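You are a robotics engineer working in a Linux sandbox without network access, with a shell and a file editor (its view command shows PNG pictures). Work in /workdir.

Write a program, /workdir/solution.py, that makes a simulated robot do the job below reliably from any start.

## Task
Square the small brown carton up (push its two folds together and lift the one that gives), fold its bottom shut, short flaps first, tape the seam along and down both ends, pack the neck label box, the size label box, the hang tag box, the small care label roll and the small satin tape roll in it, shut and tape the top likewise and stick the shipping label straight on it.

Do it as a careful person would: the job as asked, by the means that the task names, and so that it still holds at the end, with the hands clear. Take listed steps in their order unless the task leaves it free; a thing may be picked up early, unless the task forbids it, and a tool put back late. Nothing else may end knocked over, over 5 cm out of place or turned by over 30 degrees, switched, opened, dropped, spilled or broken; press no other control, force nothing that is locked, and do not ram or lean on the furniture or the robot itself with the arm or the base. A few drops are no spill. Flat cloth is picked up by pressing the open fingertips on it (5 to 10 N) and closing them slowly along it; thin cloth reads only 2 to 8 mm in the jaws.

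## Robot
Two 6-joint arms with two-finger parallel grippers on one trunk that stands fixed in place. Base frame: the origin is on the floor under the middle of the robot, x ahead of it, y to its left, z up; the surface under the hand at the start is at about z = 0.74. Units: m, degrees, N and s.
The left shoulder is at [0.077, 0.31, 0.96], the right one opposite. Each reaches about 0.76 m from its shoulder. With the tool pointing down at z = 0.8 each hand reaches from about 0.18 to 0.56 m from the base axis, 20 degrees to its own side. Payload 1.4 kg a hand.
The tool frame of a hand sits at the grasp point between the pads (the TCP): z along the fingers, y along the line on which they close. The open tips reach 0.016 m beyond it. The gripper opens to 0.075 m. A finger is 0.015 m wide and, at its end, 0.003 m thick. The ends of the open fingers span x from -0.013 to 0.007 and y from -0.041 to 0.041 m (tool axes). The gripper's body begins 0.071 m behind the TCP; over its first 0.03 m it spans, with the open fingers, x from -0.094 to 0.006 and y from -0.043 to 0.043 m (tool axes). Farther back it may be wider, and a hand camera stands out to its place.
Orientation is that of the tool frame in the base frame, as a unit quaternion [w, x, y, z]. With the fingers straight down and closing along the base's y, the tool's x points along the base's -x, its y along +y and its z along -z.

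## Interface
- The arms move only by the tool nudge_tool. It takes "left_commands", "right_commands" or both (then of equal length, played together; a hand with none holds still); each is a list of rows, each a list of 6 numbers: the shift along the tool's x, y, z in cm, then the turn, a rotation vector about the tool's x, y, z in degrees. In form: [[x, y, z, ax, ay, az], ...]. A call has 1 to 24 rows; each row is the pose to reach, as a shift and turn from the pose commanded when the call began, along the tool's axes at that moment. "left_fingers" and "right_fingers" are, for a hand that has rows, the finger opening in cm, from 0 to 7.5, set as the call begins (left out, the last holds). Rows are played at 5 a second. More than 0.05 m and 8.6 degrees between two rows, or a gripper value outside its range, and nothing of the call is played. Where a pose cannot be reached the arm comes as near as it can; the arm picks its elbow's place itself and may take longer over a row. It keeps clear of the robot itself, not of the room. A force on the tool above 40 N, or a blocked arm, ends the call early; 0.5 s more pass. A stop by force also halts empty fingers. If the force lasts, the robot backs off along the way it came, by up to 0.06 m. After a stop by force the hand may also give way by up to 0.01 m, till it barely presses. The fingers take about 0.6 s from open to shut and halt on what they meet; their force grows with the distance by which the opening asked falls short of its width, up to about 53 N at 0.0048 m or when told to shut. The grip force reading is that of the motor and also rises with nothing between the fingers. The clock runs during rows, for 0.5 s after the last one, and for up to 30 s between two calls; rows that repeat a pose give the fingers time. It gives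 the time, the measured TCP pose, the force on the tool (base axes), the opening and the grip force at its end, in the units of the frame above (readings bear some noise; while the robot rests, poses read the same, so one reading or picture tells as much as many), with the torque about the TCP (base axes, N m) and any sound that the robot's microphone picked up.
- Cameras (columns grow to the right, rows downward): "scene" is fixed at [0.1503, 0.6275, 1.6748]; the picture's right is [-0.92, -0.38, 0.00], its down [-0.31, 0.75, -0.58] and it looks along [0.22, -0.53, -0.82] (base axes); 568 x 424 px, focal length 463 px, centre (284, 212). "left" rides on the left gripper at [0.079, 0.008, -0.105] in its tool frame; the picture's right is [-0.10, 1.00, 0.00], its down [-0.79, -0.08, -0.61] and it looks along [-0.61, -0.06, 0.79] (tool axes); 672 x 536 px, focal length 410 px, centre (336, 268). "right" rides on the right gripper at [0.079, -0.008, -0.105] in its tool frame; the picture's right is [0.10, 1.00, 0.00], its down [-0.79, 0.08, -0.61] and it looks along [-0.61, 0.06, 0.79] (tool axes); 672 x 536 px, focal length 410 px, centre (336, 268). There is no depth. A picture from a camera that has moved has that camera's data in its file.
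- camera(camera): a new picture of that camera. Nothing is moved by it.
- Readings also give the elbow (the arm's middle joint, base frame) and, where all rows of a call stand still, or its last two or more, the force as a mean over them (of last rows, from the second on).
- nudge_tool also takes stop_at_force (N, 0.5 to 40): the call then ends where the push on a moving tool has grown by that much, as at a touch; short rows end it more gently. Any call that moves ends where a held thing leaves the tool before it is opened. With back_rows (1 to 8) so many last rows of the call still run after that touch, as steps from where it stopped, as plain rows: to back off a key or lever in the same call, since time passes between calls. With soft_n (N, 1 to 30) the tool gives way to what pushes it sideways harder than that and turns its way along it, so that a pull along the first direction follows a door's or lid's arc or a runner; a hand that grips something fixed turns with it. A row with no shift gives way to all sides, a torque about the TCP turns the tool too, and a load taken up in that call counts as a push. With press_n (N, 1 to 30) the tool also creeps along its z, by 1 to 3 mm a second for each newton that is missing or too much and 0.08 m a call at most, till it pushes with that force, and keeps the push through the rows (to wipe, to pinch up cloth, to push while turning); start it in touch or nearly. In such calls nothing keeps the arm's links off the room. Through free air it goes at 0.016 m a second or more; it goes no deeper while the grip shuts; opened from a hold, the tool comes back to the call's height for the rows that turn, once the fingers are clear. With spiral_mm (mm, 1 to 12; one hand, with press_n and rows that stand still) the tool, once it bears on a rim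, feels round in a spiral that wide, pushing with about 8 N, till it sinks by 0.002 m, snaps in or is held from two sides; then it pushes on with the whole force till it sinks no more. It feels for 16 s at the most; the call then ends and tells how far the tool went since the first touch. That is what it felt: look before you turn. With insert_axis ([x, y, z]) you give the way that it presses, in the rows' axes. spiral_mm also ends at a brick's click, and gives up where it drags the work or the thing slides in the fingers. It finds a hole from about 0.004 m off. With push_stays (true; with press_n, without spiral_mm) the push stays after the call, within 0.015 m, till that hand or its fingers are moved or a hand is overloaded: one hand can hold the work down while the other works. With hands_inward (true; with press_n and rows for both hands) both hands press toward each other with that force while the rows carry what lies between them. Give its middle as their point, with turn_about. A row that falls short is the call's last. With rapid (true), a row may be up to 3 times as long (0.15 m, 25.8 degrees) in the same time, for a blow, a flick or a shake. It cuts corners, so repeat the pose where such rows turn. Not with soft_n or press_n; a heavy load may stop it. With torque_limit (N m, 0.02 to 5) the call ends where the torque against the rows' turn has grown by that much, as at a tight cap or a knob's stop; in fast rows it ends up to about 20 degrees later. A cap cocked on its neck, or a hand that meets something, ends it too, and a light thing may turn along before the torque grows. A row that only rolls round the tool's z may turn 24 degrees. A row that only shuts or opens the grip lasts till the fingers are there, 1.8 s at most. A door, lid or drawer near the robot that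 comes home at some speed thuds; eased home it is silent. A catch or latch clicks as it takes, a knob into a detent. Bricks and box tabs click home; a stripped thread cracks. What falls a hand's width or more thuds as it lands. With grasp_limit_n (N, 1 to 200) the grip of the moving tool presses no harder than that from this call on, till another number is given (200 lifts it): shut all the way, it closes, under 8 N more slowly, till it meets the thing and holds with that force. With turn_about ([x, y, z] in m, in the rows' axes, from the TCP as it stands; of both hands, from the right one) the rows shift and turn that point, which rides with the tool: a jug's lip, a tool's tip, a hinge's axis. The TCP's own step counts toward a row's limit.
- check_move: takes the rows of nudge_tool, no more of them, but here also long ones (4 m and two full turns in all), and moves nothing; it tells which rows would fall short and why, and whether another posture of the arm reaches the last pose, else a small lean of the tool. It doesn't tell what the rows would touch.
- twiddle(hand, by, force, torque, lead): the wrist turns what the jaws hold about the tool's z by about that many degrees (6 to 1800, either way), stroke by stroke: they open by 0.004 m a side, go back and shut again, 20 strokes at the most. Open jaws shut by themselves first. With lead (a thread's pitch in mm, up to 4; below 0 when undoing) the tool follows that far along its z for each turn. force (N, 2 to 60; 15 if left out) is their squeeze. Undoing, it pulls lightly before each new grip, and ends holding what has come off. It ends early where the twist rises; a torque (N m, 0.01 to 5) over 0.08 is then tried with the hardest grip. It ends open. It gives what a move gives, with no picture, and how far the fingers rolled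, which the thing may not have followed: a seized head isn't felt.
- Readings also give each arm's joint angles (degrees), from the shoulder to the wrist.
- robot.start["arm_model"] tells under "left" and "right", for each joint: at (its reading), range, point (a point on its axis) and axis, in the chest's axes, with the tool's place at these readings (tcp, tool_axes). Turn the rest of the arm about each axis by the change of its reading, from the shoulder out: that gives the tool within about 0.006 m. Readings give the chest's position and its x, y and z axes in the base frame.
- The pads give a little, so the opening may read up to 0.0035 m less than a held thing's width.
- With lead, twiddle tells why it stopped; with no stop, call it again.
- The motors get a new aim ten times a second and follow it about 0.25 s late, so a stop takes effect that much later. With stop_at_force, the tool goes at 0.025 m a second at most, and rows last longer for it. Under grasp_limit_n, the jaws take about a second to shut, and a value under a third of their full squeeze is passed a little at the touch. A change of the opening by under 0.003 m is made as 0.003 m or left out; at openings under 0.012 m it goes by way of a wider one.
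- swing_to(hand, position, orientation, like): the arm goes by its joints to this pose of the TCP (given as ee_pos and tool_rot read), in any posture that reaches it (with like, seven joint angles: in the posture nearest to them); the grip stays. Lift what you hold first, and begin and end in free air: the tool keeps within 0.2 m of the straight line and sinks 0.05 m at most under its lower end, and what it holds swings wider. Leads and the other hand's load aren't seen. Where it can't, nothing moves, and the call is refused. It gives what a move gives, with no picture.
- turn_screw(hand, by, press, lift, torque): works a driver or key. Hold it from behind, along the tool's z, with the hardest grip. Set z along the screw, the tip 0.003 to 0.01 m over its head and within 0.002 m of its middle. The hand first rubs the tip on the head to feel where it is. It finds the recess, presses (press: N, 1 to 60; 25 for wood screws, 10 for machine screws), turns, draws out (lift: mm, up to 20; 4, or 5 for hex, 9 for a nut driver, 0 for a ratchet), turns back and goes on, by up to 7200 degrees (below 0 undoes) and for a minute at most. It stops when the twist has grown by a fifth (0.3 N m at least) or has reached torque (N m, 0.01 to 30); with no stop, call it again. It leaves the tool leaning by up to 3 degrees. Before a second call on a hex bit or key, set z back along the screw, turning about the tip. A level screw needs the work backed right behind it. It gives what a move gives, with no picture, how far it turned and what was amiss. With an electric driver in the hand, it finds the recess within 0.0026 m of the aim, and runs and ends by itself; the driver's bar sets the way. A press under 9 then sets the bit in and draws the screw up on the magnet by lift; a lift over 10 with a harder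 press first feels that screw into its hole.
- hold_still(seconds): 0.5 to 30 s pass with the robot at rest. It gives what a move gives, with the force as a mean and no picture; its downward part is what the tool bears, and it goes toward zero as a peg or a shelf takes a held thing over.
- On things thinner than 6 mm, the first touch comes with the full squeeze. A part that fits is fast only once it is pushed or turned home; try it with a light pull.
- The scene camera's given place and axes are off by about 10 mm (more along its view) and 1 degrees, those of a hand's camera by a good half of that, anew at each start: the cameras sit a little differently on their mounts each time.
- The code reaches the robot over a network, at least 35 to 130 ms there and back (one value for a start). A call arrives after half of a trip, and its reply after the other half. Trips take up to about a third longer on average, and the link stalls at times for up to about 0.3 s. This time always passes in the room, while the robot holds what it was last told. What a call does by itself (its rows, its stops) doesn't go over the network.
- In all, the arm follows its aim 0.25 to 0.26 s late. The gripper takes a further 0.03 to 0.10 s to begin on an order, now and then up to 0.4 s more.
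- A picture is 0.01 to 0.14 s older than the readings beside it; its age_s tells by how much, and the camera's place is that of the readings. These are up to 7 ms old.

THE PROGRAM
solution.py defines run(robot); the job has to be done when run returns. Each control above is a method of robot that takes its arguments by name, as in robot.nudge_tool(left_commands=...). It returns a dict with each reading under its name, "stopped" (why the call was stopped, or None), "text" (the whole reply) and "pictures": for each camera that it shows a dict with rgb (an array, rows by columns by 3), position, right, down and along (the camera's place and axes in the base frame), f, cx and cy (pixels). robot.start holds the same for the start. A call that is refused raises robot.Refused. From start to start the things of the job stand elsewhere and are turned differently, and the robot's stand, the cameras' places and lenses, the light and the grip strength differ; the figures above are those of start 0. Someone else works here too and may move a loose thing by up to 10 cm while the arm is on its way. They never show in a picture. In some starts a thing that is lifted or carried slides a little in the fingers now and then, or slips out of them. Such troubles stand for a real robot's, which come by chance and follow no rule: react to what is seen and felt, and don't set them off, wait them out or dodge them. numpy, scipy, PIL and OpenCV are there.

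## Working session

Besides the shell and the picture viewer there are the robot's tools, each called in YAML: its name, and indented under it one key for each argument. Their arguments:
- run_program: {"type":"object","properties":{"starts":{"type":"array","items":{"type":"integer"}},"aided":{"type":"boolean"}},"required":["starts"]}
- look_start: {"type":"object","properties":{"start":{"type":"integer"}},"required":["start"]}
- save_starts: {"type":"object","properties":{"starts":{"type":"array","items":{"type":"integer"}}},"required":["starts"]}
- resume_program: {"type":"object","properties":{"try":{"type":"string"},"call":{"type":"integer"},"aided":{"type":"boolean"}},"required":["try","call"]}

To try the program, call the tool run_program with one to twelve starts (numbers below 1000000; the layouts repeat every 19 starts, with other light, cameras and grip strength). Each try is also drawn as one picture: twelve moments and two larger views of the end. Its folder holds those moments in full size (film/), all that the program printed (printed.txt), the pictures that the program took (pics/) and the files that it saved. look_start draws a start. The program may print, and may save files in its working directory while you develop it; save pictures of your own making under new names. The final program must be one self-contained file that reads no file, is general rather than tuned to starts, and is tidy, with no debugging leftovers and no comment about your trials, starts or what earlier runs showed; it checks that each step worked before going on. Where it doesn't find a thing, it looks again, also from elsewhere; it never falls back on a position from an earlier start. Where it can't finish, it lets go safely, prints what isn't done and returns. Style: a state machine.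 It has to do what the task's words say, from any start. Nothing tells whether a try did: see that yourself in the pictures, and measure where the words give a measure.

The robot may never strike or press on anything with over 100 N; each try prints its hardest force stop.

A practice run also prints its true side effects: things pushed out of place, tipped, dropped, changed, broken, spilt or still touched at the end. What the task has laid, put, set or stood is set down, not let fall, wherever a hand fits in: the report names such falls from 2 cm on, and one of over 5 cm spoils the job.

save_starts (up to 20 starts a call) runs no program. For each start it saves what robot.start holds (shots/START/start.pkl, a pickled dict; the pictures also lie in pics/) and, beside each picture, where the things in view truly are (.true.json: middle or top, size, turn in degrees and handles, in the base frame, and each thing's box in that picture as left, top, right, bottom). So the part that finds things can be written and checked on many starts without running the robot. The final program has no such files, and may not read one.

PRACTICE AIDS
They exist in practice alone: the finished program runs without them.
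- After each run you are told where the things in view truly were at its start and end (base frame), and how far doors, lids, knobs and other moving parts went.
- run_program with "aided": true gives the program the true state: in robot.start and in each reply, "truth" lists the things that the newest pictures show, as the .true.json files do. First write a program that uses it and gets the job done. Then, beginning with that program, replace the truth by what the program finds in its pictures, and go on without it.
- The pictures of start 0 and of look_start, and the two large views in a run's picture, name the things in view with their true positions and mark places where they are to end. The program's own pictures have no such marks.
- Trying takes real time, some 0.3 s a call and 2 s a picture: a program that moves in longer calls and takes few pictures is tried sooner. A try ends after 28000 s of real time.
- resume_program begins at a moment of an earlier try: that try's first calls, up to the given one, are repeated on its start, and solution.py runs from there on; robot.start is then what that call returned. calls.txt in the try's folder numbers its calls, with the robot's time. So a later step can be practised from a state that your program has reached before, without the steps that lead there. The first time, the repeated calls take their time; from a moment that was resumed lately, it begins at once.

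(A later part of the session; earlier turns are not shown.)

```bash
cd /workdir && cat src/b_arm.py src/d_rig.py
```

```text
# -------------------------------------------------------------------------------------------------- arms

JOINT_LOW = vec(-148, -88, 2, -88, 2, -118)
JOINT_HIGH = vec(173, 118, 175, 88, 178, 118)
STIFFNESS = vec(80, 80, 80, 10, 10, 10)
SHOULDER_OUT, UPPER_ARM, FOREARM, WRIST_LINK, HAND_LENGTH, HAND_OFFSET = 0.02, 0.264, 0.2522, 0.0726, 0.16774, 0.04397
ELBOW_BEND = 13.77
LEAST_BEND = 18  # with a straighter elbow the joints' friction reads as a great force on the tool
OPEN = 0.075
TRUNK = [block((-0.167, -0.45, 0.79), (0.167, 0.45, 0.86)), block((-0.07, -0.025, 0.85), (-0.02, 0.025, 1.55)),
         *(block((0.015, y - 0.045, 0.85), (0.105, y + 0.045, 0.98)) for y in (0.3, -0.3))]
LEAN_ANGLES = np.repeat((1, 2, 3, 4.5, 6, 8, 10, 12), len(SPHERE))
LEANS = turned(np.tile(SPHERE, (8, 1)) * LEAN_ANGLES[:, None])


@dataclass
class Motion:
    """What one arm does in a call: joint rows, the wrench it exerts in each, and a finger opening."""
    arm: 'Arm'
    rows: list
    push: object = None
    grip: float = None


class Arm:
    """Kinematics, calibration and command state of one arm.

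    The joints are soft springs with dry friction, so each command leads its aim by the friction and by
    the deflection that the wanted push and the load will cause.
    """

    def __init__(self, name):
        self.name = name
        self.side = 1 if name == 'left' else -1
        self.root = vec(0.06, 0.3 * self.side, 0.96)
        self.offset, self.base, self.mount, self.calibrated = np.zeros(6), np.eye(4), np.eye(4), False
        self.lens, self.focal = np.eye(4), 1.0
        self.q, self.width = np.zeros(6), OPEN
        self.command, self.aim, self.heading, self.push = np.eye(4), np.zeros(6), np.zeros(6), np.zeros(6)
        self.load, self.held, self.wariness = None, None, 0.0

    def chain(self, Q):
        """Uncalibrated tool axes, tool point, joint points and link directions for many postures."""
        q = np.atleast_2d(Q)
        out = np.stack([cos(q[:, 0]), -self.side * sin(q[:, 0]), 0 * q[:, 0]], 1)
        across = np.stack([-out[:, 1], out[:, 0], out[:, 2]], 1)

        def tilted(angle):
            return out * sin(angle)[:, None] + EZ * cos(angle)[:, None]

        pitch = q[:, 1:4].sum(1)
        shoulder = self.root + SHOULDER_OUT * out
        elbow = shoulder + UPPER_ARM * tilted(q[:, 1])
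        knuckle = elbow + FOREARM * tilted(q[:, 1] + q[:, 2] - ELBOW_BEND)
        ahead, below = tilted(pitch), tilted(pitch + 90)
        wrist = knuckle + WRIST_LINK * ahead
        swing, roll = self.side * (q[:, 4:5] - 90), -self.side * q[:, 5:6]
        z = ahead * cos(swing) + across * sin(swing)
        x = below * cos(roll) + np.cross(z, below) * sin(roll)
        R = np.stack([x, np.cross(z, x), z], 2)
        return R, wrist + HAND_LENGTH * z + HAND_OFFSET * x, (shoulder, elbow, knuckle, wrist), (across, below)

    def nominal(self, q):
        R, p = self.chain(q)[:2]
        return pose(R[0], p[0])

    def tool(self, q):
        return self.base @ self.nominal(q + self.offset)

    @property
    def goal(self):
        return self.tool(self.aim)

    @property
    def actual(self):
        return self.tool(self.q)

    @property
    def lag(self):
        """How far the fingertips are from where they are meant to be."""
        return apply(self.actual, FINGERTIP) - apply(self.goal, FINGERTIP)

    @property
    def rest(self):
        return pose(down(0, 20), (0.3, 0.42 * self.side, 1.0))

    def bearing(self, point):
        return azimuth(point[:2] - self.root[:2])

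    def solve(self, R, p):
        """Joint angles for many tool poses, and the room left to the nearest joint limit."""
        R, p = self.base[:3, :3].T @ R, apply(inverse(self.base), p)
        wrist = p - HAND_LENGTH * R[..., 2] - HAND_OFFSET * R[..., 0] - self.root
        x, z = np.broadcast_to(R[..., 0], wrist.shape), np.broadcast_to(R[..., 2], wrist.shape)
        yaw = np.arctan2(wrist[..., 1], wrist[..., 0])
        c, s = np.cos(yaw), np.sin(yaw)
        swing = np.arcsin(np.clip(z[..., 1] * c - z[..., 0] * s, -1, 1))
        pitch = np.arctan2(z[..., 0] * c + z[..., 1] * s, z[..., 2]) % (2 * math.pi)
        far = np.hypot(wrist[..., 0], wrist[..., 1]) - SHOULDER_OUT - WRIST_LINK * np.sin(pitch)
        high = wrist[..., 2] - WRIST_LINK * np.cos(pitch)
        fold = (far ** 2 + high ** 2 - UPPER_ARM ** 2 - FOREARM ** 2) / (2 * UPPER_ARM * FOREARM)
        bend = np.arccos(np.clip(fold, -1, 1))
        lift = np.arctan2(far, high) - np.arctan2(FOREARM * np.sin(bend), UPPER_ARM + FOREARM * np.cos(bend))
        below = np.stack([c * np.cos(pitch), s * np.cos(pitch), -np.sin(pitch)], -1)
        roll = np.arctan2((x * np.cross(z, below)).sum(-1), (x * below).sum(-1))
        elbow = bend + rad(ELBOW_BEND)
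        q = deg(np.stack([-self.side * yaw, lift, elbow, pitch - lift - elbow, math.pi / 2 + self.side * swing,
                          -self.side * roll], -1)) - self.offset
        return q, np.minimum(np.minimum(q - JOINT_LOW, JOINT_HIGH - q).min(-1), deg(bend) - LEAST_BEND)

    def postures(self, poses):
        T = np.reshape(poses, (-1, 4, 4))
        return self.solve(T[:, :3, :3], T[:, :3, 3])

    def room(self, poses):
        return self.postures(poses)[1].min()

    def joints(self, poses):
        """Joint angles for poses; one just out of reach is leant about its fingertips as little as will do."""
        def solved(R, p):
            Q, room = self.solve(R, p)
            return Q, np.minimum(room, self.own_gap(Q) / 0.002 - 2)

        T = np.reshape(poses, (-1, 4, 4))
        Q, room = solved(T[:, :3, :3], T[:, :3, 3])
        for k in np.flatnonzero(room < 2):
            R = LEANS @ T[k, :3, :3]
            options, rooms = solved(R, apply(T[k], FINGERTIP) - R @ FINGERTIP)
            best = np.argmax(np.minimum(rooms, 2.5) - LEAN_ANGLES / 20 + rooms / 1000)
            if rooms[best] < -2:
                raise Setback(f'the {self.name} hand cannot reach a pose')
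            Q[k] = options[best]
        return Q

    def lead(self, q, heading, push):
        """The joint angles to command so that the arm comes to rest at q while it exerts the push."""
        R, p, points, (across, below) = self.chain(q + self.offset)
        (shoulder, elbow, knuckle, wrist), z = (point[0] for point in points), R[0, :, 2]
        pivots = np.array([self.root, shoulder, elbow, knuckle, wrist, wrist])
        spins = np.array([-self.side * EZ, *[across[0]] * 3, -self.side * below[0], -self.side * z])
        force, moment = push[:3], push[3:]
        if self.load is not None:
            weight = EZ * 9.81 * self.load[0]
            force, moment = force + weight, moment + np.cross(R[0] @ self.load[1], weight)
        torque = (spins * (np.cross(p[0] - pivots, force) + moment)).sum(1)
        masses = vec(1.47, 0.98, 0.47, 0.4, 0.6) * 9.81
        centres = np.array([(shoulder + elbow) / 2, (elbow + knuckle) / 2, (knuckle + wrist) / 2,
                            wrist + 0.03 * z, wrist + 0.09 * z])
        out = np.cross(across[0], EZ)
        on_shoulder = abs(masses @ (centres - shoulder) @ out)
        on_knuckle = abs(masses[2:] @ (centres[2:] - knuckle) @ out)
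        friction = vec(0.48, 0.38 + 0.11 * on_shoulder, 1.02, 0.72 + 0.26 * on_knuckle, 0.92, 0.76)
        return np.clip(q + friction * heading + deg(torque / STIFFNESS), JOINT_LOW + 0.2, JOINT_HIGH - 0.2)

    def along(self, poses, push=None, grip=None):
        """A row for each pose. A single push is reached by the last row; a list gives one for each row."""
        return Motion(self, list(self.joints(poses)), push, grip)

    def to(self, *poses, step=0.015, push=None, grip=None):
        ends = [self.goal, *poses]
        return self.along([T for A, B in zip(ends, ends[1:]) for T in line(A, B, step)], push, grip)

    def stay(self, rows=3, push=None, grip=None):
        return Motion(self, [self.aim] * rows, push, grip)

    def cover(self, Q, width=None, *loads):
        """Centres and radii of balls over the hand, its loads and the links of the uncalibrated arm."""
        R, p, (shoulder, elbow, knuckle, wrist), (across, below) = self.chain(Q)
        hand = hand_balls(round(self.width if width is None else width, 3))
        hand = np.vstack([hand, *(load for load in loads if load is not None)])
        back = np.cross(unit(knuckle - elbow), across)
        links = [(wrist - below * t, 0.032) for t in (0.045, 0.075)] + [((knuckle + wrist) / 2 - 0.038 * below, 0.033)]
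        links += [(knuckle + across * t, 0.042) for t in (-0.012, 0.012)]
        links += [(elbow + (knuckle - elbow) * t + back * (0.04 - 0.018 * t), 0.041) for t in np.linspace(0, 0.85, 6)]
        links += [(shoulder + (elbow - shoulder) * t, 0.045) for t in (0.45, 0.65, 0.85, 1)]
        centres = np.concatenate([np.einsum('nij,kj->nki', R, hand[:, :3]) + p[:, None],
                                  np.stack([centre for centre, _ in links], 1)], 1)
        return centres, np.r_[hand[:, 3], [radius for _, radius in links]]

    def balls(self, Q, width=None, held=None):
        centres, radii = self.cover(np.atleast_2d(Q) + self.offset, width, self.held, held)
        return apply(self.base, centres), radii

    def own_gap(self, Q, width=None):
        """The gap from the hand to the trunk and to its own upper arm, as the robot's controller reckons it."""
        centres, radii = self.cover(Q, width)
        shoulder, elbow = self.chain(Q)[2][:2]
        own = np.stack([shoulder + (elbow - shoulder) * t for t in np.linspace(0, 0.5, 6)]
                       + [0 * shoulder + self.root - EZ * depth for depth in (0.04, 0.08)], 1)
        hand = len(hand_balls(0.0)) + 2
        return np.minimum(ball_gaps(centres[:, :hand], radii[:hand], own, vec(*[0.049] * 6, 0.069, 0.069)),
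                          box_gaps(centres, radii, TRUNK).min(1)) - self.wariness


@functools.lru_cache(None)
def hand_balls(width):
    """Balls (x, y, z, radius) over the gripper in the tool frame."""
    finger = ((1.5, 1.5, 13, 4.5), (0, 2.5, 5, 6), (-1, 3.5, -5, 7), (-13, 3.5, -5, 7), (-3, 6, -20, 9),
              (-24, 6, -20, 9), (-6, 10, -36, 12), (-36, 10, -36, 12), (-8, 14, -53, 14), (-36, 14, -53, 14),
              (-62, 14, -55, 14), (-84, 14, -58, 13))
    balls = [(x, side * (width * 500 + y), z, r) for x, y, z, r in finger for side in (1, -1)]
    balls += [(x, y, -77, 15) for x in (-83, -58, -32, -7) for y in (-32, -11, 11, 32)]
    balls += [(-44, 0, z, 31) for z in (-112, -135, -158, -180)]
    balls += [(x, 0, -125, 11) for x in (0, 20, 40, 60)] + [(83, 0, -122, 21)]
    return np.array(balls) / 1000


# --------------------------------------------------------------------------------------------- the robot

class Rig:
    """Both arms and their cameras behind one interface."""

    def __init__(self, robot):
        self.robot = robot
        self.arms = self.left, self.right = Arm('left'), Arm('right')
        self.sounds = []
        self.read(robot.start)
        for arm in self.arms:
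            picture = robot.start['pictures'][arm.name]
            arm.command, arm.aim = arm.nominal(arm.q), arm.q
            arm.lens, arm.focal = inverse(arm.command) @ camera_pose(picture), picture['f']

    def other(self, arm):
        return self.right if arm is self.left else self.left

    def read(self, reply):
        for arm in self.arms:
            arm.q = np.delete(np.array(reply[arm.name + '_joint angles'], float), 2)
            arm.width = reply[arm.name + '_grip_width']
        for text in reply.get('text', '').split('\n'):
            if text.startswith('heard:'):
                self.sounds += text[6:].replace(',', ' ').split()

    def call(self, control, **arguments):
        try:
            reply = getattr(self.robot, control)(**arguments)
        except self.robot.Refused as refusal:
            raise Setback(f'the robot refused a move ({refusal})') from None
        if control != 'camera':
            self.read(reply)
        return reply

    def synchronise(self, arm, rise=0.0):
        """Rows count from the commanded pose, which cannot be read; an absolute move makes it known."""
        arm.push = np.zeros(6)
        target = raised(arm.nominal(arm.q), rise)
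        x, y, z, w = Rotation.from_matrix(target[:3, :3]).as_quat()
        try:
            self.call('swing_to', hand=arm.name, position=target[:3, 3].tolist(),
                      orientation=[float(v) for v in (w, x, y, z)])
        except Setback:
            target = arm.nominal(arm.q)
        arm.command, arm.aim, arm.heading = target, arm.q, np.zeros(6)

    def wait(self, seconds):
        self.call('hold_still', seconds=seconds)

    def play(self, *motions, **options):
        """Plays the motions together; the shorter ones hold their last row."""
        count = max(len(motion.rows) for motion in motions)
        tracks = [self.track(motion, count) for motion in motions]
        rows = []
        for k in range(count):
            pairs = [(track[k], track[k + 1]) for track in tracks]
            size = max(np.max(np.divide(apart(a[0], b[0]), (0.049, 8.5))) for a, b in pairs)
            rows += [[(blend(a[0], b[0], t), *b[1:]) for a, b in pairs] for t in steps(0, 1, 1 / max(size, 1))]
        grips = {m.arm.name + '_fingers': 100.0 * m.grip for m in motions if m.grip is not None}
        for first in range(0, len(rows), 24):
            part, commands = rows[first:first + 24], {}
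            for i, motion in enumerate(motions):
                moves = [inverse(motion.arm.command) @ row[i][0] for row in part]
                commands[motion.arm.name + '_commands'] = [
                    np.r_[100 * T[:3, 3], rotvec(T[:3, :3])].tolist() for T in moves]
            reply = self.call('nudge_tool', **commands, **(grips if first == 0 else {}), **options)
            for motion, state in zip(motions, part[-1]):
                motion.arm.command, motion.arm.aim, motion.arm.heading, motion.arm.push = state
            if reply['stopped'] or 'out of reach' in reply['text']:
                for arm in self.arms:
                    self.synchronise(arm)
                    arm.wariness += 0.003 * (f'{arm.name} hand out of reach' in reply['text']
                                             and "robot's body" in reply['text'])
                raise Setback(f"a move was stopped ({reply['stopped'] or 'out of reach'})")

    @staticmethod
    def track(motion, count):
        """Command, aim, heading and push of an arm before the motion and after each of its rows."""
        arm = motion.arm
        if isinstance(motion.push, list):
            pushes = [np.r_[push, ZERO][:6] for push in padded(motion.push, count)]
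        else:
            last = arm.push if motion.push is None else np.r_[motion.push, ZERO][:6]
            pushes = np.linspace(arm.push, last, count + 1)[1:]
        track = [(arm.command, arm.aim, arm.heading, arm.push)]
        for q, push in zip(padded(motion.rows, count), pushes):
            heading = np.clip(track[-1][2] + (q - track[-1][1]) / 0.08, -1, 1)
            track.append((arm.nominal(arm.lead(q, heading, push)), q, heading, push))
        return track

    def travel(self, goals, boxes, grip=None, speed=1.0, rest=0):
        """Takes one or both arms through free air to tool poses or postures."""
        goals = {arm: goal if np.ndim(goal) == 1 else arm.joints(goal)[0] for arm, goal in goals.items()}
        widths = {arm: max(arm.width, grip or 0) if arm in goals else arm.width for arm in self.arms}
        for order in itertools.permutations(goals):
            rows = self.ways(order, goals, widths, FIXTURES + boxes, speed)
            if rows:
                self.play(*(Motion(arm, padded(Q, len(Q) + rest), [ZERO], grip) for arm, Q in rows.items()))
                return
        raise Setback('no free way was found')

    def ways(self, order, goals, widths, boxes, speed):
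        """Plans the arms one after the other, then starts the second as early as is safe."""
        bodies, rows = {arm: at_rest(arm) for arm in self.arms}, {}
        for arm in order:
            other = self.other(arm)
            bodies[arm] = Body(arm, goals[arm], widths[arm])
            if other in goals and not rows and bodies[arm].gap_to(bodies[other]) < 0.02:
                return None
            way = Planner(arm, arm.aim, goals[arm], widths[arm], boxes, bodies[other]).way()
            if way is None:
                return None
            rows[arm] = paced(arm, way, speed)
        if len(order) == 1:
            return rows
        first, second = order
        for delay in range(0, len(rows[first]) + 3, 2):
            late = [second.aim] * delay + rows[second]
            count = max(len(rows[first]), len(late))
            both = {first: padded(rows[first], count), second: padded(late, count)}
            gaps = Body(first, both[first], widths[first]).gap_to(Body(second, both[second], widths[second]))
            if gaps.min() >= min(0.04, gaps[0] - 0.003, gaps[-1] - 0.003):
                break
        return both

    def photograph(self, arm):
        """A picture is older than its readings, so it counts only once the arm has come to rest."""
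        for _ in range(4):
            picture = self.call('camera', camera=arm.name)['pictures'][arm.name]
            view = View(picture, arm, self.other(arm))
            if np.all(np.less(apart(view.lens, arm.lens), (0.002, 0.35))):
                break
            self.wait(0.5)
        return view
```

```bash
cd /workdir && cat src/i_handling.py
```

```text
# ------------------------------------------------------------------------------ how the hands take the carton

DRAG_SPOTS = {'left': [(x, y) for y in (0.06, 0.0) for x in (-0.03, -0.08, 0.03, 0.09)],
              'right': [(x, y) for y in (-0.19, -0.14) for x in (0.0, -0.06, 0.05, 0.1)]}
OVERBEND, SPRUNG, HANGING, SHUT = 112, 53, 44, 64


def drag_poses(arm, blanks, spot, turn):
    """The fingertips on one spot of the flat carton, as it passes through these places."""
    points = [blank.over(*spot, 0.009) for blank in blanks]
    return [tip_at(down(arm.bearing(point) + turn, 14 * cos(turn), -14 * sin(turn)), point) for point in points]


def fence_pose(tube, wall):
    """The left fingertips against the left fold of the lying tube; the hand leans off the rising wall."""
    lean = np.interp(wall, (20, 60, 100), (-13, -30, -52))
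    return tip_at(down(tube.yaw, 0, lean), tube.over(0, LENGTH / 2 + 0.005, 0.001))


def arc_pose(tube, wall):
    """The right fingertips beside the right fold, which rises on an arc."""
    lean, out, low = (np.interp(wall, (2, 7, 30, 70, 130), values)
                      for values in ((-8, -8, 0, 12, 30), (6, 6, 5, 4, 12), (8, 6, 10, 16, 16)))
    fold = vec(0, -LENGTH / 2 - WIDTH * cos(wall), CARD + WIDTH * sin(wall))
    return tip_at(down(tube.yaw, 0, lean), tube.over(*(fold - vec(0, out, low) / 1000)))


def righting_poses(tube, stood, slant):
    """The way in to the upper bottom flap of the lying tube, and the swing that stands it up."""
    def hand(pitch, yaw, point):
        return tip_at(rot_z(yaw) @ rot(EY, pitch) @ rot_z(slant) @ axes(EX, -EY), point)

    start = tube.over(-0.097, -WIDTH * cos(tube.wall), 1.5 * CARD + WIDTH * sin(tube.wall))
    end = stood.at(*stood.across / 2)
    entry = [hand(35, tube.yaw, start + tube.toward(d)) for d in ((-0.06, 0, 0.04), (-0.035, -0.01, 0), ZERO)]
    swing = [hand(35, tube.yaw, start + EZ * 0.045)]
    for pitch, height in ((42, 0.24), (60, 0.275), (80, 0.265), (93, 0.245), (93, 0.222)):
        share = np.interp(pitch, (35, 80), (0, 1))
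        x, y, _ = start + (end - start) * share
        swing.append(hand(pitch, tube.yaw + (stood.yaw - tube.yaw) * share, vec(x, y, TABLE + height)))
    return entry, swing


def pinch_pose(arm, carton, lift=0.0):
    """The fingers about the standing short flap on the arm's side."""
    point = carton.at(0, arm.side * (LENGTH + CARD) / 2, SHORT_HINGE + FLAP - 0.028 + lift)
    return tip_at(down(carton.yaw + carton.wall - 90, 35), point)


def passing(start, end, step=0.015, turn=4.0):
    """The states through which a carton passes, the last one included."""
    def state(carton):
        return vec(carton.x, carton.y, carton.yaw, carton.yaw + carton.wall)

    return [replace(end.placed(values), wall=values[3] - values[2])
            for values in steps(state(start), state(end), vec(step, step, turn, turn))]


def sheared(stood):
    """The standing tube pushed past square, to the stop of its folds, so that it then stays square."""
    return replace(stood, x=stood.x + 0.027, y=stood.y + 0.01, yaw=stood.yaw - 33, wall=138.0)


@dataclass(frozen=True)
class Fold:
    """Folds a flap by pressing the slanted edge of the shut fingers down on its free edge.

    The push is nearly vertical, so it pins the carton rather than shoving it. Lean, pitch and force are
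    given at the flap angles KNOTS; bias is the share of the force that goes along the flap's edge.
    """
    flap: str
    along: float
    leans: tuple
    pitches: tuple
    forces: tuple
    bias: float = 0.0
    KNOTS, TILTS, EDGE = (0, 17, 45, 58, 80, 92), (16, 18, 18, 16, 6, 0), 0.021

    @property
    def short(self):
        return self.flap in ('left', 'right')

    def point(self, angle, out):
        """A point on the outside of the flap, that far from its hinge."""
        o = FLAPS[self.flap]
        span, hinge, way = (LENGTH, SHORT_HINGE, EX) if self.short else (WIDTH, LONG_HINGE, EY)
        return (o * (span + CARD) / 2 + EZ * hinge + way * self.along
                + (EZ * cos(angle) - o * sin(angle)) * out + (o * cos(angle) + EZ * sin(angle)) * 0.002)

    def pose(self, carton, angle):
        o = FLAPS[self.flap]
        lean, pitch = (np.interp(angle, self.KNOTS, values) for values in (self.leans, self.pitches))
        R = rot(-EY if self.short else -EX, pitch) @ axes(o * sin(lean) - EZ * cos(lean), o)
        lower = -np.sign(R[2, 1]) * min(1, pitch / 10)
        slant = vec(-0.677, 0.13 * lower, -0.736)
        rise, run = R @ slant @ EZ, -R @ slant @ o
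        flush, out = 90 - azimuth((run, rise)), FLAP - self.EDGE * math.hypot(run, rise)
        touch = self.point(min(angle, flush), FLAP) + self.point(max(angle, flush), out) - self.point(flush, out)
        return carton.frame @ pose(R, touch - R @ (vec(-0.003, 0.003 * lower, 0.017) + self.EDGE * slant))

    def push(self, carton, angle):
        tilt, force = (np.interp(angle, self.KNOTS, values) for values in (self.TILTS, self.forces))
        way = -FLAPS[self.flap] * sin(tilt) - EZ * cos(tilt) + (EX if self.short else EY) * self.bias
        return carton.toward(way) * force

    def press(self, arm, carton, start, end):
        angles = steps(start, end, 6.5)
        return arm.along([self.pose(carton, a) for a in angles], [self.push(carton, a) for a in angles])


RIGHT_FOLD = Fold('right', -0.01, (26,) * 6, (24, 22, 18.5, 17, 14.5, 12.5), (2.5, 6.5, 4.8, 4, 3.5, 3.5), -0.12)
LEFT_FOLD = Fold('left', -0.023, (30, 30, 30, 30, 34, 37), (18, 15, 9.5, 7, 3, 3), (2.5, 6.5, 4.8, 4, 6, 6))
BRIDGE = Fold('left', -0.017, (31,) * 6, (6,) * 6, (3.5,) * 6)
FAR_FOLD = Fold('far', 0.084, (13, 13, 10, 5, -3, -5), (47, 48, 55, 60, 61, 60), (3, 9.5, 6.8, 6, 6.2, 7))
NEAR_FOLD = Fold('near', 0.055, (21, 21, 21, 22, 31, 35.5), (25, 25, 21, 18, 12, 12), (3, 10, 6.8, 6.6, 7.4, 8.4))


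def pin_pose(carton):
    """The right fingertips on the far flap, to keep it shut while the near one is folded."""
    return tip_at(down(carton.yaw, 38, 30), carton.at(0.035, -0.085, LID))


def cage_pose(arm, carton, out=0.0, up=0.0):
    """The half open fingers about a corner of the shut carton; the two hands take opposite corners."""
    pitch, inset = (22, 0.013) if arm.side > 0 else (31, 0.011)
    corner = vec(-WIDTH / 2 - CARD, LENGTH / 2 + CARD, 0) + unit(EX - EY) * (inset - out)
    point = carton.at(*corner * arm.side + EZ * (LID - 0.019 + up))
    return tip_at(rot(rot_z(arm.bearing(point)) @ -EY, pitch) @ down(carton.yaw - 45), point)


SPIT_GRIP, SPIT_CLEAR, SPIT_DOWN, SPIT_ROLL = 0.105, 0.15, 0.074, 165


def spit_pose(arm, carton, height, roll, out=0.0):
    """The shut fingertips on an end wall, by which the hands roll the carton over as on a spit."""
    z = -arm.side * EY * cos(15) + (EX * sin(55) - EZ * cos(55)) * sin(15)
    R = rot_z(carton.yaw) @ axes(z, rot(EY, roll - 60) @ -EZ)
    return tip_at(R, carton.over(0, arm.side * (LENGTH / 2 + CARD + out), height))


# ------------------------------------------------------------------- how they take the gun, goods and label

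HOVER = 0.045
TURNING_GRIP = pose(rot(EY, -12) @ np.diag([-1.0, 1, -1]), (-0.085, -0.019, -0.003))
TAPING_GRIP = pose(np.diag([1.0, -1, -1]), (-0.037, -0.019, -0.005))
ROLLER = vec(0.1415, -0.0505, 0)
GUN_LOAD, GUN_SAG, HANDLE = (0.45, vec(0.062, -0.01, 0)), vec(0.002, 0.002, 0.007), 0.022
GUN_BALLS = np.array([(*apply(inverse(TAPING_GRIP), ball[:3]), ball[3]) for ball in (
    *((0.038 + 0.03 * cos(a), 0.008 + 0.03 * sin(a), 0, 0.03) for a in range(0, 360, 60)),
    *((*ROLLER[:2], z, 0.014) for z in (-0.015, 0.015)), (0.12, -0.03, 0, 0.028),
    *((x, -0.019, 0, 0.02) for x in (-0.14, -0.11, -0.08, -0.05)))])

# The roller's way: its place along the seam and over the top, the gun's lean, and the push along and up.
TAPE_START = np.array([(-0.16, 0, -10, 0, 0), (-0.14, -0.041, -10, 0, 0), (-0.1255, -0.041, -10, 1, 0)])
TAPE_CATCH = np.array([(-0.1255, -0.041, -10, 5, 0), (-0.1255, -0.03, -10, 5, 0)])
TAPE_RISE = np.array([TAPE_CATCH[-1], (-0.1255, -0.004, -8, 3.5, 0), (-0.1255, 0.016, -5, 0, 0),
                      (-0.11, 0.02, 0, 0, 0), (-0.108, 0.012, 0, 0, -5), (-0.03, 0.012, 5, 1, -5)])
TAPE_FALL = np.array([TAPE_RISE[-1], (0.03, 0.012, 20, 0, -5), (0.07, 0.012, 54, 0, -5), (0.1, 0.012, 54, 0, -5),
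                      (0.112, 0.012, 54, 0, -3), (0.13, 0.004, 54, 0, 0), (0.13, -0.01, 54, 0, 0),
                      (0.1255, -0.01, 54, -4.5, -1), (0.1255, -0.043, 54, -4.5, 0)])
TAPE_CUT = np.array([TAPE_FALL[-1], (0.1255, -0.043, 54, 0, 0), (0.14, -0.043, 54, 0, 0)])


def taping_pose(carton, along, over, lean):
    R = np.column_stack([(0, -sin(lean), -cos(lean)), (0, -cos(lean), sin(lean)), -EX])
    return shifted(carton.frame @ pose(R, vec(0, along, LID + over) - R @ ROLLER) @ TAPING_GRIP, GUN_SAG)


def rolling(arm, carton, way, step):
    rows = [row for a, b in zip(way, way[1:]) for row in steps(a, b, vec(step, step, 5, 9, 9))]
    poses = [taping_pose(carton, *row[:3]) for row in rows]
    forces = [carton.toward((0, *row[3:])) for row in rows]
    lever = apply(inverse(TAPING_GRIP), ROLLER)
    return arm.along(poses, [np.r_[force, np.cross(T[:3, :3] @ lever, force)] for T, force in zip(poses, forces)])


ANCHOR_PUSH = -13 * EZ


def anchor_poses(carton):
    """Ways for the left hand to pin the carton beside the seam while the gun rolls down the left end."""
    return [tip_at(down(carton.yaw + yaw, pitch) @ rot_z(roll), carton.at(0.062, 0.097, LID))
            for yaw in (-120, -112, -127) for pitch in (57, 50, 64) for roll in (-15, -30, -45, 0)]


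@dataclass(frozen=True)
class Grasp:
    """A hand about a good, across its width; the fingers point along its x, that far beyond its middle.

    A hand that comes askew turns the good into line as it shuts.
    """
    arm: Arm
    good: Good
    pitch: float
    offset: float = 0.0
    skew: float = 0.0

    @property
    def opening(self):
        return OPEN if self.skew else min(OPEN, self.good.size[1] + 0.022)

    def aligned(self, good):
        x, y, _ = good.over(self.offset, 0, 0) - rot_z(good.yaw + self.skew) @ EX * self.offset
        return good.placed((x, y, good.yaw + self.skew))

    def pose(self, good):
        point = good.at(self.offset + 0.007 * math.tan(rad(max(self.pitch, 0))), 0, good.size[2] - 0.016)
        return tip_at(down(good.yaw, self.pitch), point)

    def reach(self, good=None):
        T = self.pose(good or self.aligned(self.good))
        return Reach(self.arm, [T, raised(T, 0.03)], self.opening, gap=0.006)


@dataclass(frozen=True)
class Berth:
    """A good's place on the carton's middle line: how far right of its middle and how far above its floor."""
    along: float
    layer: float
    pitch: float
    offset: float

    def holding(self, good, carton):
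        x, y, z = carton.over(0, -self.along, 2 * CARD + 0.0005 + self.layer)
        return replace(good, x=x, y=y, yaw=carton.yaw - 90, base=z)


BERTHS = {'neck label box': Berth(0.058, 0, 46, 0.018), 'size label box': Berth(0.069, 0.034, 46, 0.007),
          'hang tag box': Berth(-0.044, 0, -3, 0.031), 'care label roll': Berth(-0.004, 0.036, 3, 0),
          'satin tape roll': Berth(-0.066, 0.036, -7, 0)}


def threaded(arm, start, width, held, carton):
    """Poses from inside the carton up past its standing flaps, each as clear of them as reach allows."""
    changes = np.array(list(itertools.product(np.linspace(-1, 1, 5), (-1, 0, 1), np.linspace(-1, 1, 5), (-1, 0, 1))))
    ahead, aside, boxes, poses = carton.toward(EY), carton.toward(EX), carton.boxes()[:8], [start]
    shifts = changes[:, :2] @ (0.01 * ahead, 0.004 * aside) + EZ * 0.018
    turns = turned(changes[:, 2:] @ (5 * aside, 2 * ahead))
    while poses[-1][2, 3] < TABLE + 0.235:
        R, p = turns @ poses[-1][:3, :3], poses[-1][:3, 3] + shifts
        Q, room = arm.solve(R, p)
        gaps = box_gaps(*arm.balls(Q, width, held), boxes).min(1)
        merit = (np.minimum(gaps, 0.016) / 0.003 + np.minimum(room, 12) / 2
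                 + np.minimum(arm.solve(R, p + EZ * 0.04)[1], 12) / 8 - 0.1 * (changes ** 2).sum(1))
        poses.append(pose(R[np.argmax(merit)], p[np.argmax(merit)]))
    return poses


LABEL_FREE, LABEL_ACROSS = 0.082, 0.038


@dataclass(frozen=True)
class LabelHold:
    """The right hand pinching the label's end, turned by slant in its plane, with the camera to one side.

    The label slopes down from the fingers, by one angle as it is peeled off and by another as it is laid.
    """
    slant: float
    side: int
    peel: float
    lay: float

    def pose(self, yaw, slope, point):
        return tip_at(rot_z(yaw) @ rot(EY, slope) @ rot_z(self.slant) @ axes(EX, EY * self.side), point)

    def peeling(self, label):
        """The way in to the overhanging end of the label, and the way off the feeder with it."""
        T = self.pose(label.yaw, self.peel, label.at(0.05 - LABEL_FREE, 0, 0))
        return [shifted(T, EZ * up - T[:3, 2] * back) for back, up in ((0.035, 0), (0, 0), (0.02, 0.02), (0.03, 0.07))]

    def laying(self, carton):
        """The way down till the free end lies on the far flap, and the way out once the fingers are open."""
        point = carton.at(LABEL_ACROSS, 0.05 - LABEL_FREE * cos(self.lay), LID + LABEL_FREE * sin(self.lay))
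        T, back = self.pose(carton.yaw + 90, self.lay, point), rot_z(carton.yaw + self.slant / 2) @ -EY
        return [shifted(T, EZ * up + back * out) for out, up in ((0, 0.04), (0, -0.008), (0.038, 0), (0.06, 0.04))]

    def balls(self):
        T = inverse(self.pose(0, 0, ZERO))
        return np.array([(*apply(T, vec(x, y, 0)), 0.015) for x in (0.025, 0.05, 0.075) for y in (-0.022, 0.022)])


def stuck_label(carton):
    x, y, z = carton.at(LABEL_ACROSS, 0, LID)
    return Label(x, y, carton.yaw + 90, z)


def dab_pose(carton, along, across=0.0):
    return tip_at(down(carton.yaw - 90, 40), carton.at(LABEL_ACROSS + across, along, LID))
```

```bash
cd /workdir && cat src/c_planning.py src/j_layout.py
```

```text
# ---------------------------------------------------------------------------------------- moving in free air

FIXTURES = [block((-0.2, -0.9, 0.64), (1.1, 0.9, TABLE)), *TRUNK]
JOINT_REACH = rad(vec(0.45, 0.45, 0.35, 0.25, 0.22, 0.1))


class Body:
    """An arm in some postures: where it truly is, and where the robot's controller reckons it to be.

    The controller knows nothing of the calibration, and goes by the commands, which lead by the pushes.
    """

    def __init__(self, arm, Q, width=None, held=None, pushes=None):
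        Q = np.atleast_2d(Q)
        self.arm, self.width, self.true = arm, width, arm.balls(Q, width, held)
        self.commands = Q if pushes is None else np.array([arm.lead(q, 0, push) for q, push in zip(Q, pushes)])
        self.reckoned = arm.cover(self.commands, width)

    def gap_to(self, other):
        return np.minimum(ball_gaps(*self.true, *other.true), ball_gaps(*self.reckoned, *other.reckoned))

    def gaps(self, boxes, other):
        return np.c_[box_gaps(*self.true, boxes), self.arm.own_gap(self.commands, self.width), self.gap_to(other)]


def at_rest(arm):
    return Body(arm, arm.aim, pushes=[arm.push])


@dataclass
class Reach:
    """Some poses that an arm must take in a step, and the gap that it should then keep to things."""
    arm: Arm
    poses: list
    width: float = 0.0
    held: object = None
    gap: float = 0.015

    def clearance(self, boxes):
        Q = self.arm.postures(self.poses)[0]
        return min(box_gaps(*self.arm.balls(Q, self.width, self.held), TRUNK + boxes).min() / self.gap,
                   self.arm.own_gap(Q, self.width).min() / 0.012)

    def ease(self, boxes):
        """1 if the arm has room to spare in its joints and to the boxes, below 0 if it cannot take the poses."""
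        room = self.arm.room(self.poses) / 6
        return room if room < 0 else min(1.0, room, self.clearance(boxes))

    def points(self):
        centres, radii = self.arm.balls(self.arm.postures(self.poses)[0], self.width, self.held)
        return (centres[:, :, None] + radii[:, None, None] * SPHERE).reshape(-1, 3)


def easiest(options, merit, cost=lambda option: 0.0):
    """The option whose merit, which is 1 at most, exceeds its cost by most; and that merit."""
    best, record = None, -np.inf
    for option in sorted(options, key=cost):
        if 1 - cost(option) <= record:
            break
        value = merit(option) - cost(option)
        if value > record:
            best, record = option, value
    return best, record + cost(best)


def finely(way, step=0.012):
    out = [way[0]]
    for a, b in zip(way, way[1:]):
        out += steps(a, b, np.abs(b - a).max() * step / (np.linalg.norm((b - a) * JOINT_REACH) + 1e-9) + 1e-9)
    return np.array(out)


class Planner:
    """Finds a way in joint space that keeps off the boxes and the other arm, by two random trees."""

    def __init__(self, arm, start, end, width, boxes, other):
        self.arm, self.start, self.end, self.width, self.boxes, self.other = arm, start, end, width, boxes, other
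        self.end_gaps, self.end_centres = self.gaps(np.array([start, end]))
        self.random = np.random.default_rng(1)

    def gaps(self, Q):
        body = Body(self.arm, Q, self.width)
        return body.gaps(self.boxes, self.other), body.true[0]

    def free(self, a, b):
        """The full margin is asked for only as the way gets clear of its two ends."""
        gaps, centres = self.gaps(finely([a, b]))
        away = np.linalg.norm(centres[:, None] - self.end_centres, axis=3).max(2)
        return np.all(gaps >= np.minimum(0.025, (self.end_gaps - 0.003 + 0.2 * away[:, :, None]).min(1)))

    def grow(self, tree, q, limit):
        nodes, parents = tree
        i = int(np.argmin(np.linalg.norm((np.array(nodes) - q) * JOINT_REACH, axis=1)))
        for _ in range(limit):
            length = np.linalg.norm((q - nodes[i]) * JOINT_REACH)
            new = q if length < 0.06 else nodes[i] + (q - nodes[i]) * 0.06 / length
            if not self.free(nodes[i], new):
                return False
            nodes.append(new)
            parents.append(i)
            i = len(nodes) - 1
            if new is q:
                break
        return True

    def way(self):
        if self.free(self.start, self.end):
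            return [self.start, self.end]
        spread = vec(35, 45, 45, 50, 45, 60)
        low = np.maximum(JOINT_LOW + vec(3, 3, 26, 3, 3, 3), np.minimum(self.start, self.end) - spread)
        high = np.minimum(JOINT_HIGH - 3, np.maximum(self.start, self.end) + spread)
        trees = [([self.start], [-1]), ([self.end], [-1])]
        for k in range(2000):
            one, other = trees[k % 2], trees[1 - k % 2]
            if self.grow(one, self.random.uniform(low, high), 2) and self.grow(other, one[0][-1], 99):
                return self.shortened(self.branch(trees[0])[::-1] + self.branch(trees[1])[1:])
        return None

    @staticmethod
    def branch(tree):
        i, out = len(tree[0]) - 1, []
        while i >= 0:
            out.append(tree[0][i])
            i = tree[1][i]
        return out

    def shortened(self, way):
        for _ in range(40):
            i, j = sorted(self.random.uniform(0, len(way) - 1, 2))
            if int(i) < int(j):
                a, b = (way[int(t)] + (way[int(t) + 1] - way[int(t)]) * (t % 1) for t in (i, j))
                if self.free(a, b):
                    way = way[:int(i) + 1] + [a, b] + way[int(j) + 1:]
        return way


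def paced(arm, way, speed):
    """Joint rows along a way, as far apart as a row allows and slower at the end."""
    Q = finely(way, 0.004)
    R, p = arm.chain(Q)[:2]
    turns = deg(np.arccos(np.clip((np.einsum('nij,nij->n', R[1:], R[:-1]) - 1) / 2, -1, 1)))
    strides = np.max([np.linalg.norm(np.diff(p, axis=0), axis=1) / 0.042, turns / 7.6,
                      np.abs(np.diff(Q, axis=0)).max(1) / 9], 0)
    t = np.r_[0, np.cumsum(strides + 1e-9)] / speed
    count = math.ceil(t[-1] + 0.6)
    times = np.minimum(np.arange(1, count + 1) / (count - 0.6), 1) * t[-1]
    return list(np.column_stack([np.interp(times, t, Q[:, j]) for j in range(6)]))


def padded(rows, count):
    return list(rows) + [rows[-1]] * (count - len(rows))

# --------------------------------------------------------------------------------- where each step takes place

SHIFTS = sorted(itertools.product(np.arange(-0.08, 0.061, 0.02), np.arange(-0.08, 0.161, 0.02), (0, -8, 8, 16)))
GOODS_TOP = TABLE + 0.048


def gap(points, boxes):
    return box_gaps(points[None], 0.0, boxes).min()


def low(points):
    return KDTree(np.vstack([points[points[:, 2] < GOODS_TOP, :2], (9, 9)]))


class Layout:
    """Chooses a station for each step, within reach and clear of what must stay."""

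    def __init__(self, rig, scene, table):
        self.arms = self.left, self.right = rig.arms
        self.scene, self.table = scene, table
        gun = scene['tape gun']
        self.fixed = scene.boxes(scene['carton'], gun, *GOODS)
        self.parked = self.parking(gun)
        self.before, after = self.fixed + gun.boxes(), self.fixed + self.parked.boxes()
        self.stood = self.station(Carton(0.39, 0.02, -3, 'inverted', HANGING), self.shaping, self.before)
        self.blank = self.station(Carton(0.42, 0.01, -3), self.erecting, self.before)
        self.bottom = self.station(Carton(0.41, -0.02, 43, 'inverted', 90), self.closing, after)
        self.spit = self.station(Carton(0.39, 0.01, 0, 'inverted', 90), self.turning, after)
        self.top = self.station(Carton(0.41, -0.02, 43, 'upright', 90), self.closing, after)
        cartons = passing(sheared(self.stood), self.bottom) + passing(self.bottom, self.spit)
        points = [lattice(carton.boxes()) for carton in cartons]
        for cartons, reaches in (self.erecting(self.blank), self.shaping(self.stood), self.closing(self.bottom),
                                 self.turning(self.spit)):
            points += [lattice(carton.boxes()) for carton in cartons] + [reach.points() for reach in reaches]
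        self.needed = np.vstack(points)

    def merit(self, cartons, reaches, boxes):
        points = lattice([box for carton in cartons for box in carton.boxes()], 0.04)
        value = min(1.0, gap(points, TRUNK + boxes) / 0.02,
                    1 + self.table.margin(np.array([carton.over(0, 0, 0) for carton in cartons])).min() / 0.04 - 3)
        return min([value] + [reach.ease(boxes) for reach in reaches])

    def station(self, nominal, script, boxes):
        def cost(carton):
            return 4 * math.dist(carton.place[:2], nominal.place[:2]) + abs(carton.yaw - nominal.yaw) / 60

        return easiest([nominal.placed(nominal.place + shift) for shift in SHIFTS],
                       lambda carton: self.merit(*script(carton), boxes), cost)[0]

    def erecting(self, blank):
        walls = (2, 30, 70, OVERBEND)
        reaches = [Reach(self.left, [fence_pose(blank, wall) for wall in walls]),
                   Reach(self.right, [arc_pose(blank, wall) for wall in walls]),
                   Reach(self.right, sum(self.righting(replace(blank, wall=SPRUNG)), []), 0.06)]
        hanging = passing(self.stood.placed(blank.place), self.stood, 0.04, 12)
        return [replace(blank, wall=wall) for wall in walls] + hanging, reaches

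    def righting(self, tube):
        ways = {slant: righting_poses(tube, self.stood, slant) for slant in range(20, 46, 5)}
        return ways[easiest(ways, lambda slant: Reach(self.right, sum(ways[slant], []), 0.06).ease([]),
                            lambda slant: abs(slant - 30) / 60)[0]]

    def shaping(self, stood):
        standing = [stood, replace(stood, yaw=stood.yaw - 5, wall=90.0), sheared(stood)]
        return standing, [Reach(arm, [pinch_pose(arm, each, 0.01) for each in standing], 0.04) for arm in self.arms]

    def closing(self, carton):
        reaches = [Reach(arm, [pinch_pose(arm, carton, 0.01)], 0.04) for arm in self.arms]
        for arm, folds in ((self.right, (RIGHT_FOLD, LEFT_FOLD)), (self.left, (FAR_FOLD, NEAR_FOLD))):
            reaches += [Reach(arm, [fold.pose(carton, angle) for angle in (0, 20, 45, 95)])
                        for fold in folds]
        way = [*TAPE_START[:2], TAPE_RISE[3], *TAPE_FALL[[0, 2]], *TAPE_CUT[2:]]
        reaches += [Reach(self.right, [BRIDGE.pose(carton, 100), pin_pose(carton)]),
                    Reach(self.right, [taping_pose(carton, *row[:3]) for row in way], HANDLE, GUN_BALLS)]
        return [carton], reaches + self.caging(carton)

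    def caging(self, carton):
        return [Reach(arm, [cage_pose(arm, carton), cage_pose(arm, carton, 0.015, 0.04)], 0.05) for arm in self.arms]

    def turning(self, carton):
        upright = replace(carton, stance='upright')
        stages = ((SPIT_GRIP, 0, 0.02), (SPIT_CLEAR, 0), (SPIT_CLEAR, 80), (SPIT_CLEAR, SPIT_ROLL),
                  (SPIT_DOWN, SPIT_ROLL), (SPIT_DOWN, SPIT_ROLL, 0.025))
        reaches = [Reach(arm, [spit_pose(arm, carton, *stage) for stage in stages]) for arm in self.arms]
        reaches += [Reach(arm, [pinch_pose(arm, upright, 0.01)], 0.04) for arm in self.arms]
        berths = [(good, BERTHS[good.name]) for good in GOODS]
        reaches.append(Reach(self.left, [Grasp(self.left, good, berth.pitch, berth.offset).pose(
            berth.holding(good, upright)) for good, berth in berths], 0.06))
        return [carton, upright], reaches + self.caging(carton)

    def labelling(self, carton):
        """Where the shut carton is to stand and how the label is held, so that it can be both peeled and laid."""
        label, feeder = self.scene['shipping label'], self.scene['label feeder']
        boxes = self.scene.boxes(carton, label, feeder)

        @functools.lru_cache(None)
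        def peeling(hold):
            way = hold.peeling(label)
            return min(Reach(self.right, way, 0.03, gap=0.012).ease(boxes + carton.boxes()),
                       Reach(self.right, way, 0.03, gap=0.002).clearance(feeder.boxes()))

        @functools.lru_cache(None)
        def standing(place):
            reaches = [Reach(self.left, [dab_pose(place, along) for along in (-0.04, 0.06)])]
            if place is not carton:
                reaches += self.caging(carton) + self.caging(place)
            return self.merit([place, *passing(carton, place, 0.03, 12)], reaches, boxes + feeder.boxes())

        def merit(option):
            place, hold = option
            if peeling(hold) < 0:
                return peeling(hold) - 9
            laying = Reach(self.right, hold.laying(place), 0.015, gap=0.01)
            return min(peeling(hold), standing(place), laying.ease(boxes + feeder.boxes() + place.boxes()))

        def cost(option):
            place, hold = option
            return (0.3 * (place is not carton) + abs(place.yaw - carton.yaw) / 300 + abs(hold.slant + 20) / 300
                    + math.dist(place.place[:2], carton.place[:2]) + (hold.peel + hold.lay - 46) / 200)

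        holds = [LabelHold(*values) for values in itertools.product(range(-60, 46, 15), (1, -1), (18, 30), (28, 38))]
        places = itertools.product((0.41, 0.37), (-0.02, 0.04), (25, 10, -5, -20))
        return easiest(itertools.product([carton, *map(carton.placed, places)], holds), merit, cost)[0]

    def parking(self, gun):
        """Where the gun waits, turned so that the wrist can take it the way round that taping needs."""
        shape = apply(inverse(gun.frame), lattice(gun.boxes()))

        def merit(place):
            grips = [place.frame @ grip for grip in (TURNING_GRIP, TAPING_GRIP)]
            value = min(Reach(self.right, grips + [raised(T, 0.05) for T in grips], 0.05).ease(self.fixed),
                        self.table.margin(place.at(0.04, 0, 0)) / 0.06,
                        1.5 + self.table.margin(apply(place.frame, shape)).min() / 0.06)
            way = [T @ inverse(TURNING_GRIP) for T in line(gun.frame @ TURNING_GRIP, grips[0], 0.03, 15)]
            return min(value, gap(np.vstack([apply(T, shape) for T in way]), self.fixed) / 0.025)

        def cost(place):
            inward = apply(place.frame, shape)[:, 1].max() + 0.35
            return math.dist(place.place[:2], gun.place[:2]) + 4 * max(0, inward) + abs(place.yaw - gun.yaw) / 500

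        spots = itertools.product(np.arange(-0.1, 0.53, 0.025), np.arange(-0.7, -0.39, 0.025))
        places = [Gun(x, y, gun.yaw + wrap(self.right.bearing(vec(x, y)) + turn - gun.yaw))
                  for x, y in spots for turn in (76, 90, -76)]
        return easiest(places, merit, cost)[0]

    def route(self, blank):
        """The places through which the flat carton is dragged to its station."""
        end = self.blank
        vias = (blank, replace(blank, yaw=end.yaw), replace(end, yaw=blank.yaw), replace(blank, y=end.y))
        routes = [passing(blank, via, turn=3) + passing(via, end, turn=3) for via in vias]
        return min(routes, key=lambda route: len(route) / 2000 + sum(
            max(0, 0.015 - gap(lattice(carton.boxes(), 0.04), self.before)) for carton in route))

    def keep_out(self, blank):
        """The points near the table that the carton and the hands pass before the packing."""
        points = np.vstack([self.needed, *(lattice(carton.boxes()) for carton in (blank, *self.route(blank)))])
        return low(points)

    def dragging(self, arm, route):
        options = [(k / 50 + abs(turn) / 200, drag_poses(arm, route, spot, turn))
                   for k, spot in enumerate(DRAG_SPOTS[arm.name]) for turn in (0, -45, 45)]
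        return easiest(options, lambda option: Reach(arm, option[1]).ease(self.before),
                       lambda option: option[0])[0][1]

    def anchor(self, carton):
        """The way of pinning the carton that leaves most room for the gun and the arm that holds it."""
        motion = rolling(self.right, carton, [*TAPE_FALL, *TAPE_CUT[1:]], 0.02)
        gun, walls = Body(self.right, motion.rows, HANDLE, GUN_BALLS, motion.push), self.scene.boxes(carton)

        def merit(T):
            ease = Reach(self.left, [T]).ease(FIXTURES + walls)
            if ease < 0:
                return ease - 1
            hand = Body(self.left, self.left.postures(T)[0], 0.0, pushes=[np.r_[ANCHOR_PUSH, ZERO]])
            return min(ease, hand.gap_to(gun).min() / 0.025)

        return easiest(anchor_poses(carton), merit)[0]


def grasps(arm, good, boxes, pitches=(10, 25, -5, 40, 52, -20), offsets=(0.0,), skews=(0.0,)):
    """The ways in which an arm can take a good as it stands, the plainest first."""
    bearing = arm.bearing(good.place)
    along = bearing + wrap(good.yaw - bearing, 180)
    yaws = [bearing + turn for turn in (0, -30, 30, -60, 60, -90, 90)] if good.round else [along, along + 180]
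    for skew, offset, yaw, pitch in itertools.product(skews, offsets, yaws, pitches):
        grasp = Grasp(arm, replace(good, yaw=yaw), pitch, offset, skew)
        if grasp.reach().ease(boxes) > 0.6:
            yield grasp


class Stowage:
    """Keeps the goods that wait to be packed out of the way, and where the left hand can fetch them."""
    DIRECT, HANDY, AWKWARD, STRANDED = range(4)

    def __init__(self, layout, waiting, carton, keep_out=None):
        self.arms, self.scene, self.table = layout.arms, layout.scene, layout.table
        self.waiting, self.carton = [self.scene[name] for name in waiting], carton
        self.keep_out = keep_out or low(lattice(carton.boxes()))

    def later(self, good):
        """What is on the table when it is this good's turn."""
        packed = self.waiting[:[other.name for other in self.waiting].index(good.name) + 1]
        return self.scene.boxes(self.carton, *packed) + self.carton.boxes()

    def fetching(self, good, boxes):
        """How easily the good is then fetched, and the grasp."""
        berth, (left, right) = BERTHS[good.name], self.arms
        for grade, ways in enumerate((grasps(left, good, boxes, [berth.pitch], [berth.offset]),
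                                      grasps(left, good, boxes), grasps(right, good, boxes))):
            for grasp in ways:
                return grade, grasp
        return self.STRANDED, None

    def in_the_way(self, good, margin=0.012):
        return self.keep_out.query(lattice(good.boxes())[:, :2])[0].min() < margin

    def misplaced(self):
        return [good for good in self.waiting
                if self.in_the_way(good) or self.fetching(good, self.later(good))[0] == self.STRANDED]

    def takings(self, good):
        """Some ways to take a good now, with either hand."""
        boxes, end = self.scene.boxes(good), good.size[0] / 2 - 0.014
        odd = {} if good.round else {'offsets': (0.0, -end, end), 'skews': (0, -15, 15, -25, 25)}
        ways = [grasp for arm in self.arms for grasp in itertools.islice(grasps(arm, good, boxes, **odd), 6)]
        return sorted(ways, key=lambda grasp: abs(grasp.skew) / 10 + bool(grasp.offset))

    def places(self, good):
        """Free places on the table for a good, turned in various ways."""
        left, boxes = self.arms[0], self.scene.boxes(good)
        points = lattice(TRUNK[:1] + boxes)
        taken = KDTree(points[points[:, 2] < TABLE + 0.2, :2])
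        spots = np.array(list(itertools.product(np.arange(0.2, 0.74, 0.02), np.arange(-0.4, 0.6, 0.02))))
        spots = spots[(self.table.margin(spots) > 0.03) & (taken.query(spots)[0] > 0.045)]
        for spot, turn in itertools.product(spots, (0,) if good.round else (0, -30, 30, -60, 60)):
            place = good.placed((*spot, left.bearing(spot) + turn))
            outline = place.solids()[0] if good.round else lattice(place.boxes(), 0.05)
            fresh = math.dist(spot, good.place[:2]) > 0.02 or abs(wrap(place.yaw - good.yaw, 180)) > 20
            if fresh and taken.query(outline[:, :2])[0].min() > 0.026 and self.table.margin(outline).min() > 0.01:
                yield place

    def relocation(self, good):
        """A grasp and a better place for a good, or None."""
        def badness(place):
            if self.in_the_way(place, 0.012 if place is good else 0.02):
                return 9
            hindering = any(lane.query(lattice(place.boxes())[:, :2])[0].min() < 0.015 for lane in lanes)
            return (0, 1, 2, 8)[self.fetching(place, later)[0]] + 1.5 * hindering

        def carrying(place):
            for grasp, turn in itertools.product(takings, (0, -40, 40) if good.round else (0, 180)):
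                bearing = grasp.arm.bearing(place.place)
                there = replace(place, yaw=bearing + turn + (0 if good.round else wrap(place.yaw - bearing, 180)))
                if grasp.reach(there).ease(now) > 0.8:
                    return grasp, there
            return None

        def merit(place):
            value = badness(place)
            return 1.0 - value if value < present and carrying(place) else -99.0

        def cost(place):
            return math.dist(place.place[:2], good.place[:2]) + 2 * max(0, 0.08 - self.table.margin(place.place))

        earlier = itertools.takewhile(lambda other: other.name != good.name, self.waiting)
        fetchings = [self.fetching(other, self.later(other))[1] for other in earlier if not self.in_the_way(other)]
        lanes = [low(grasp.reach().points()) for grasp in fetchings if grasp]
        now, later, takings = self.scene.boxes(good), self.later(good), self.takings(good)
        present, places = badness(good), list(self.places(good))
        place, value = easiest(places, merit, cost) if takings and places else (None, -99)
        return carrying(place) if value > -90 else None
```

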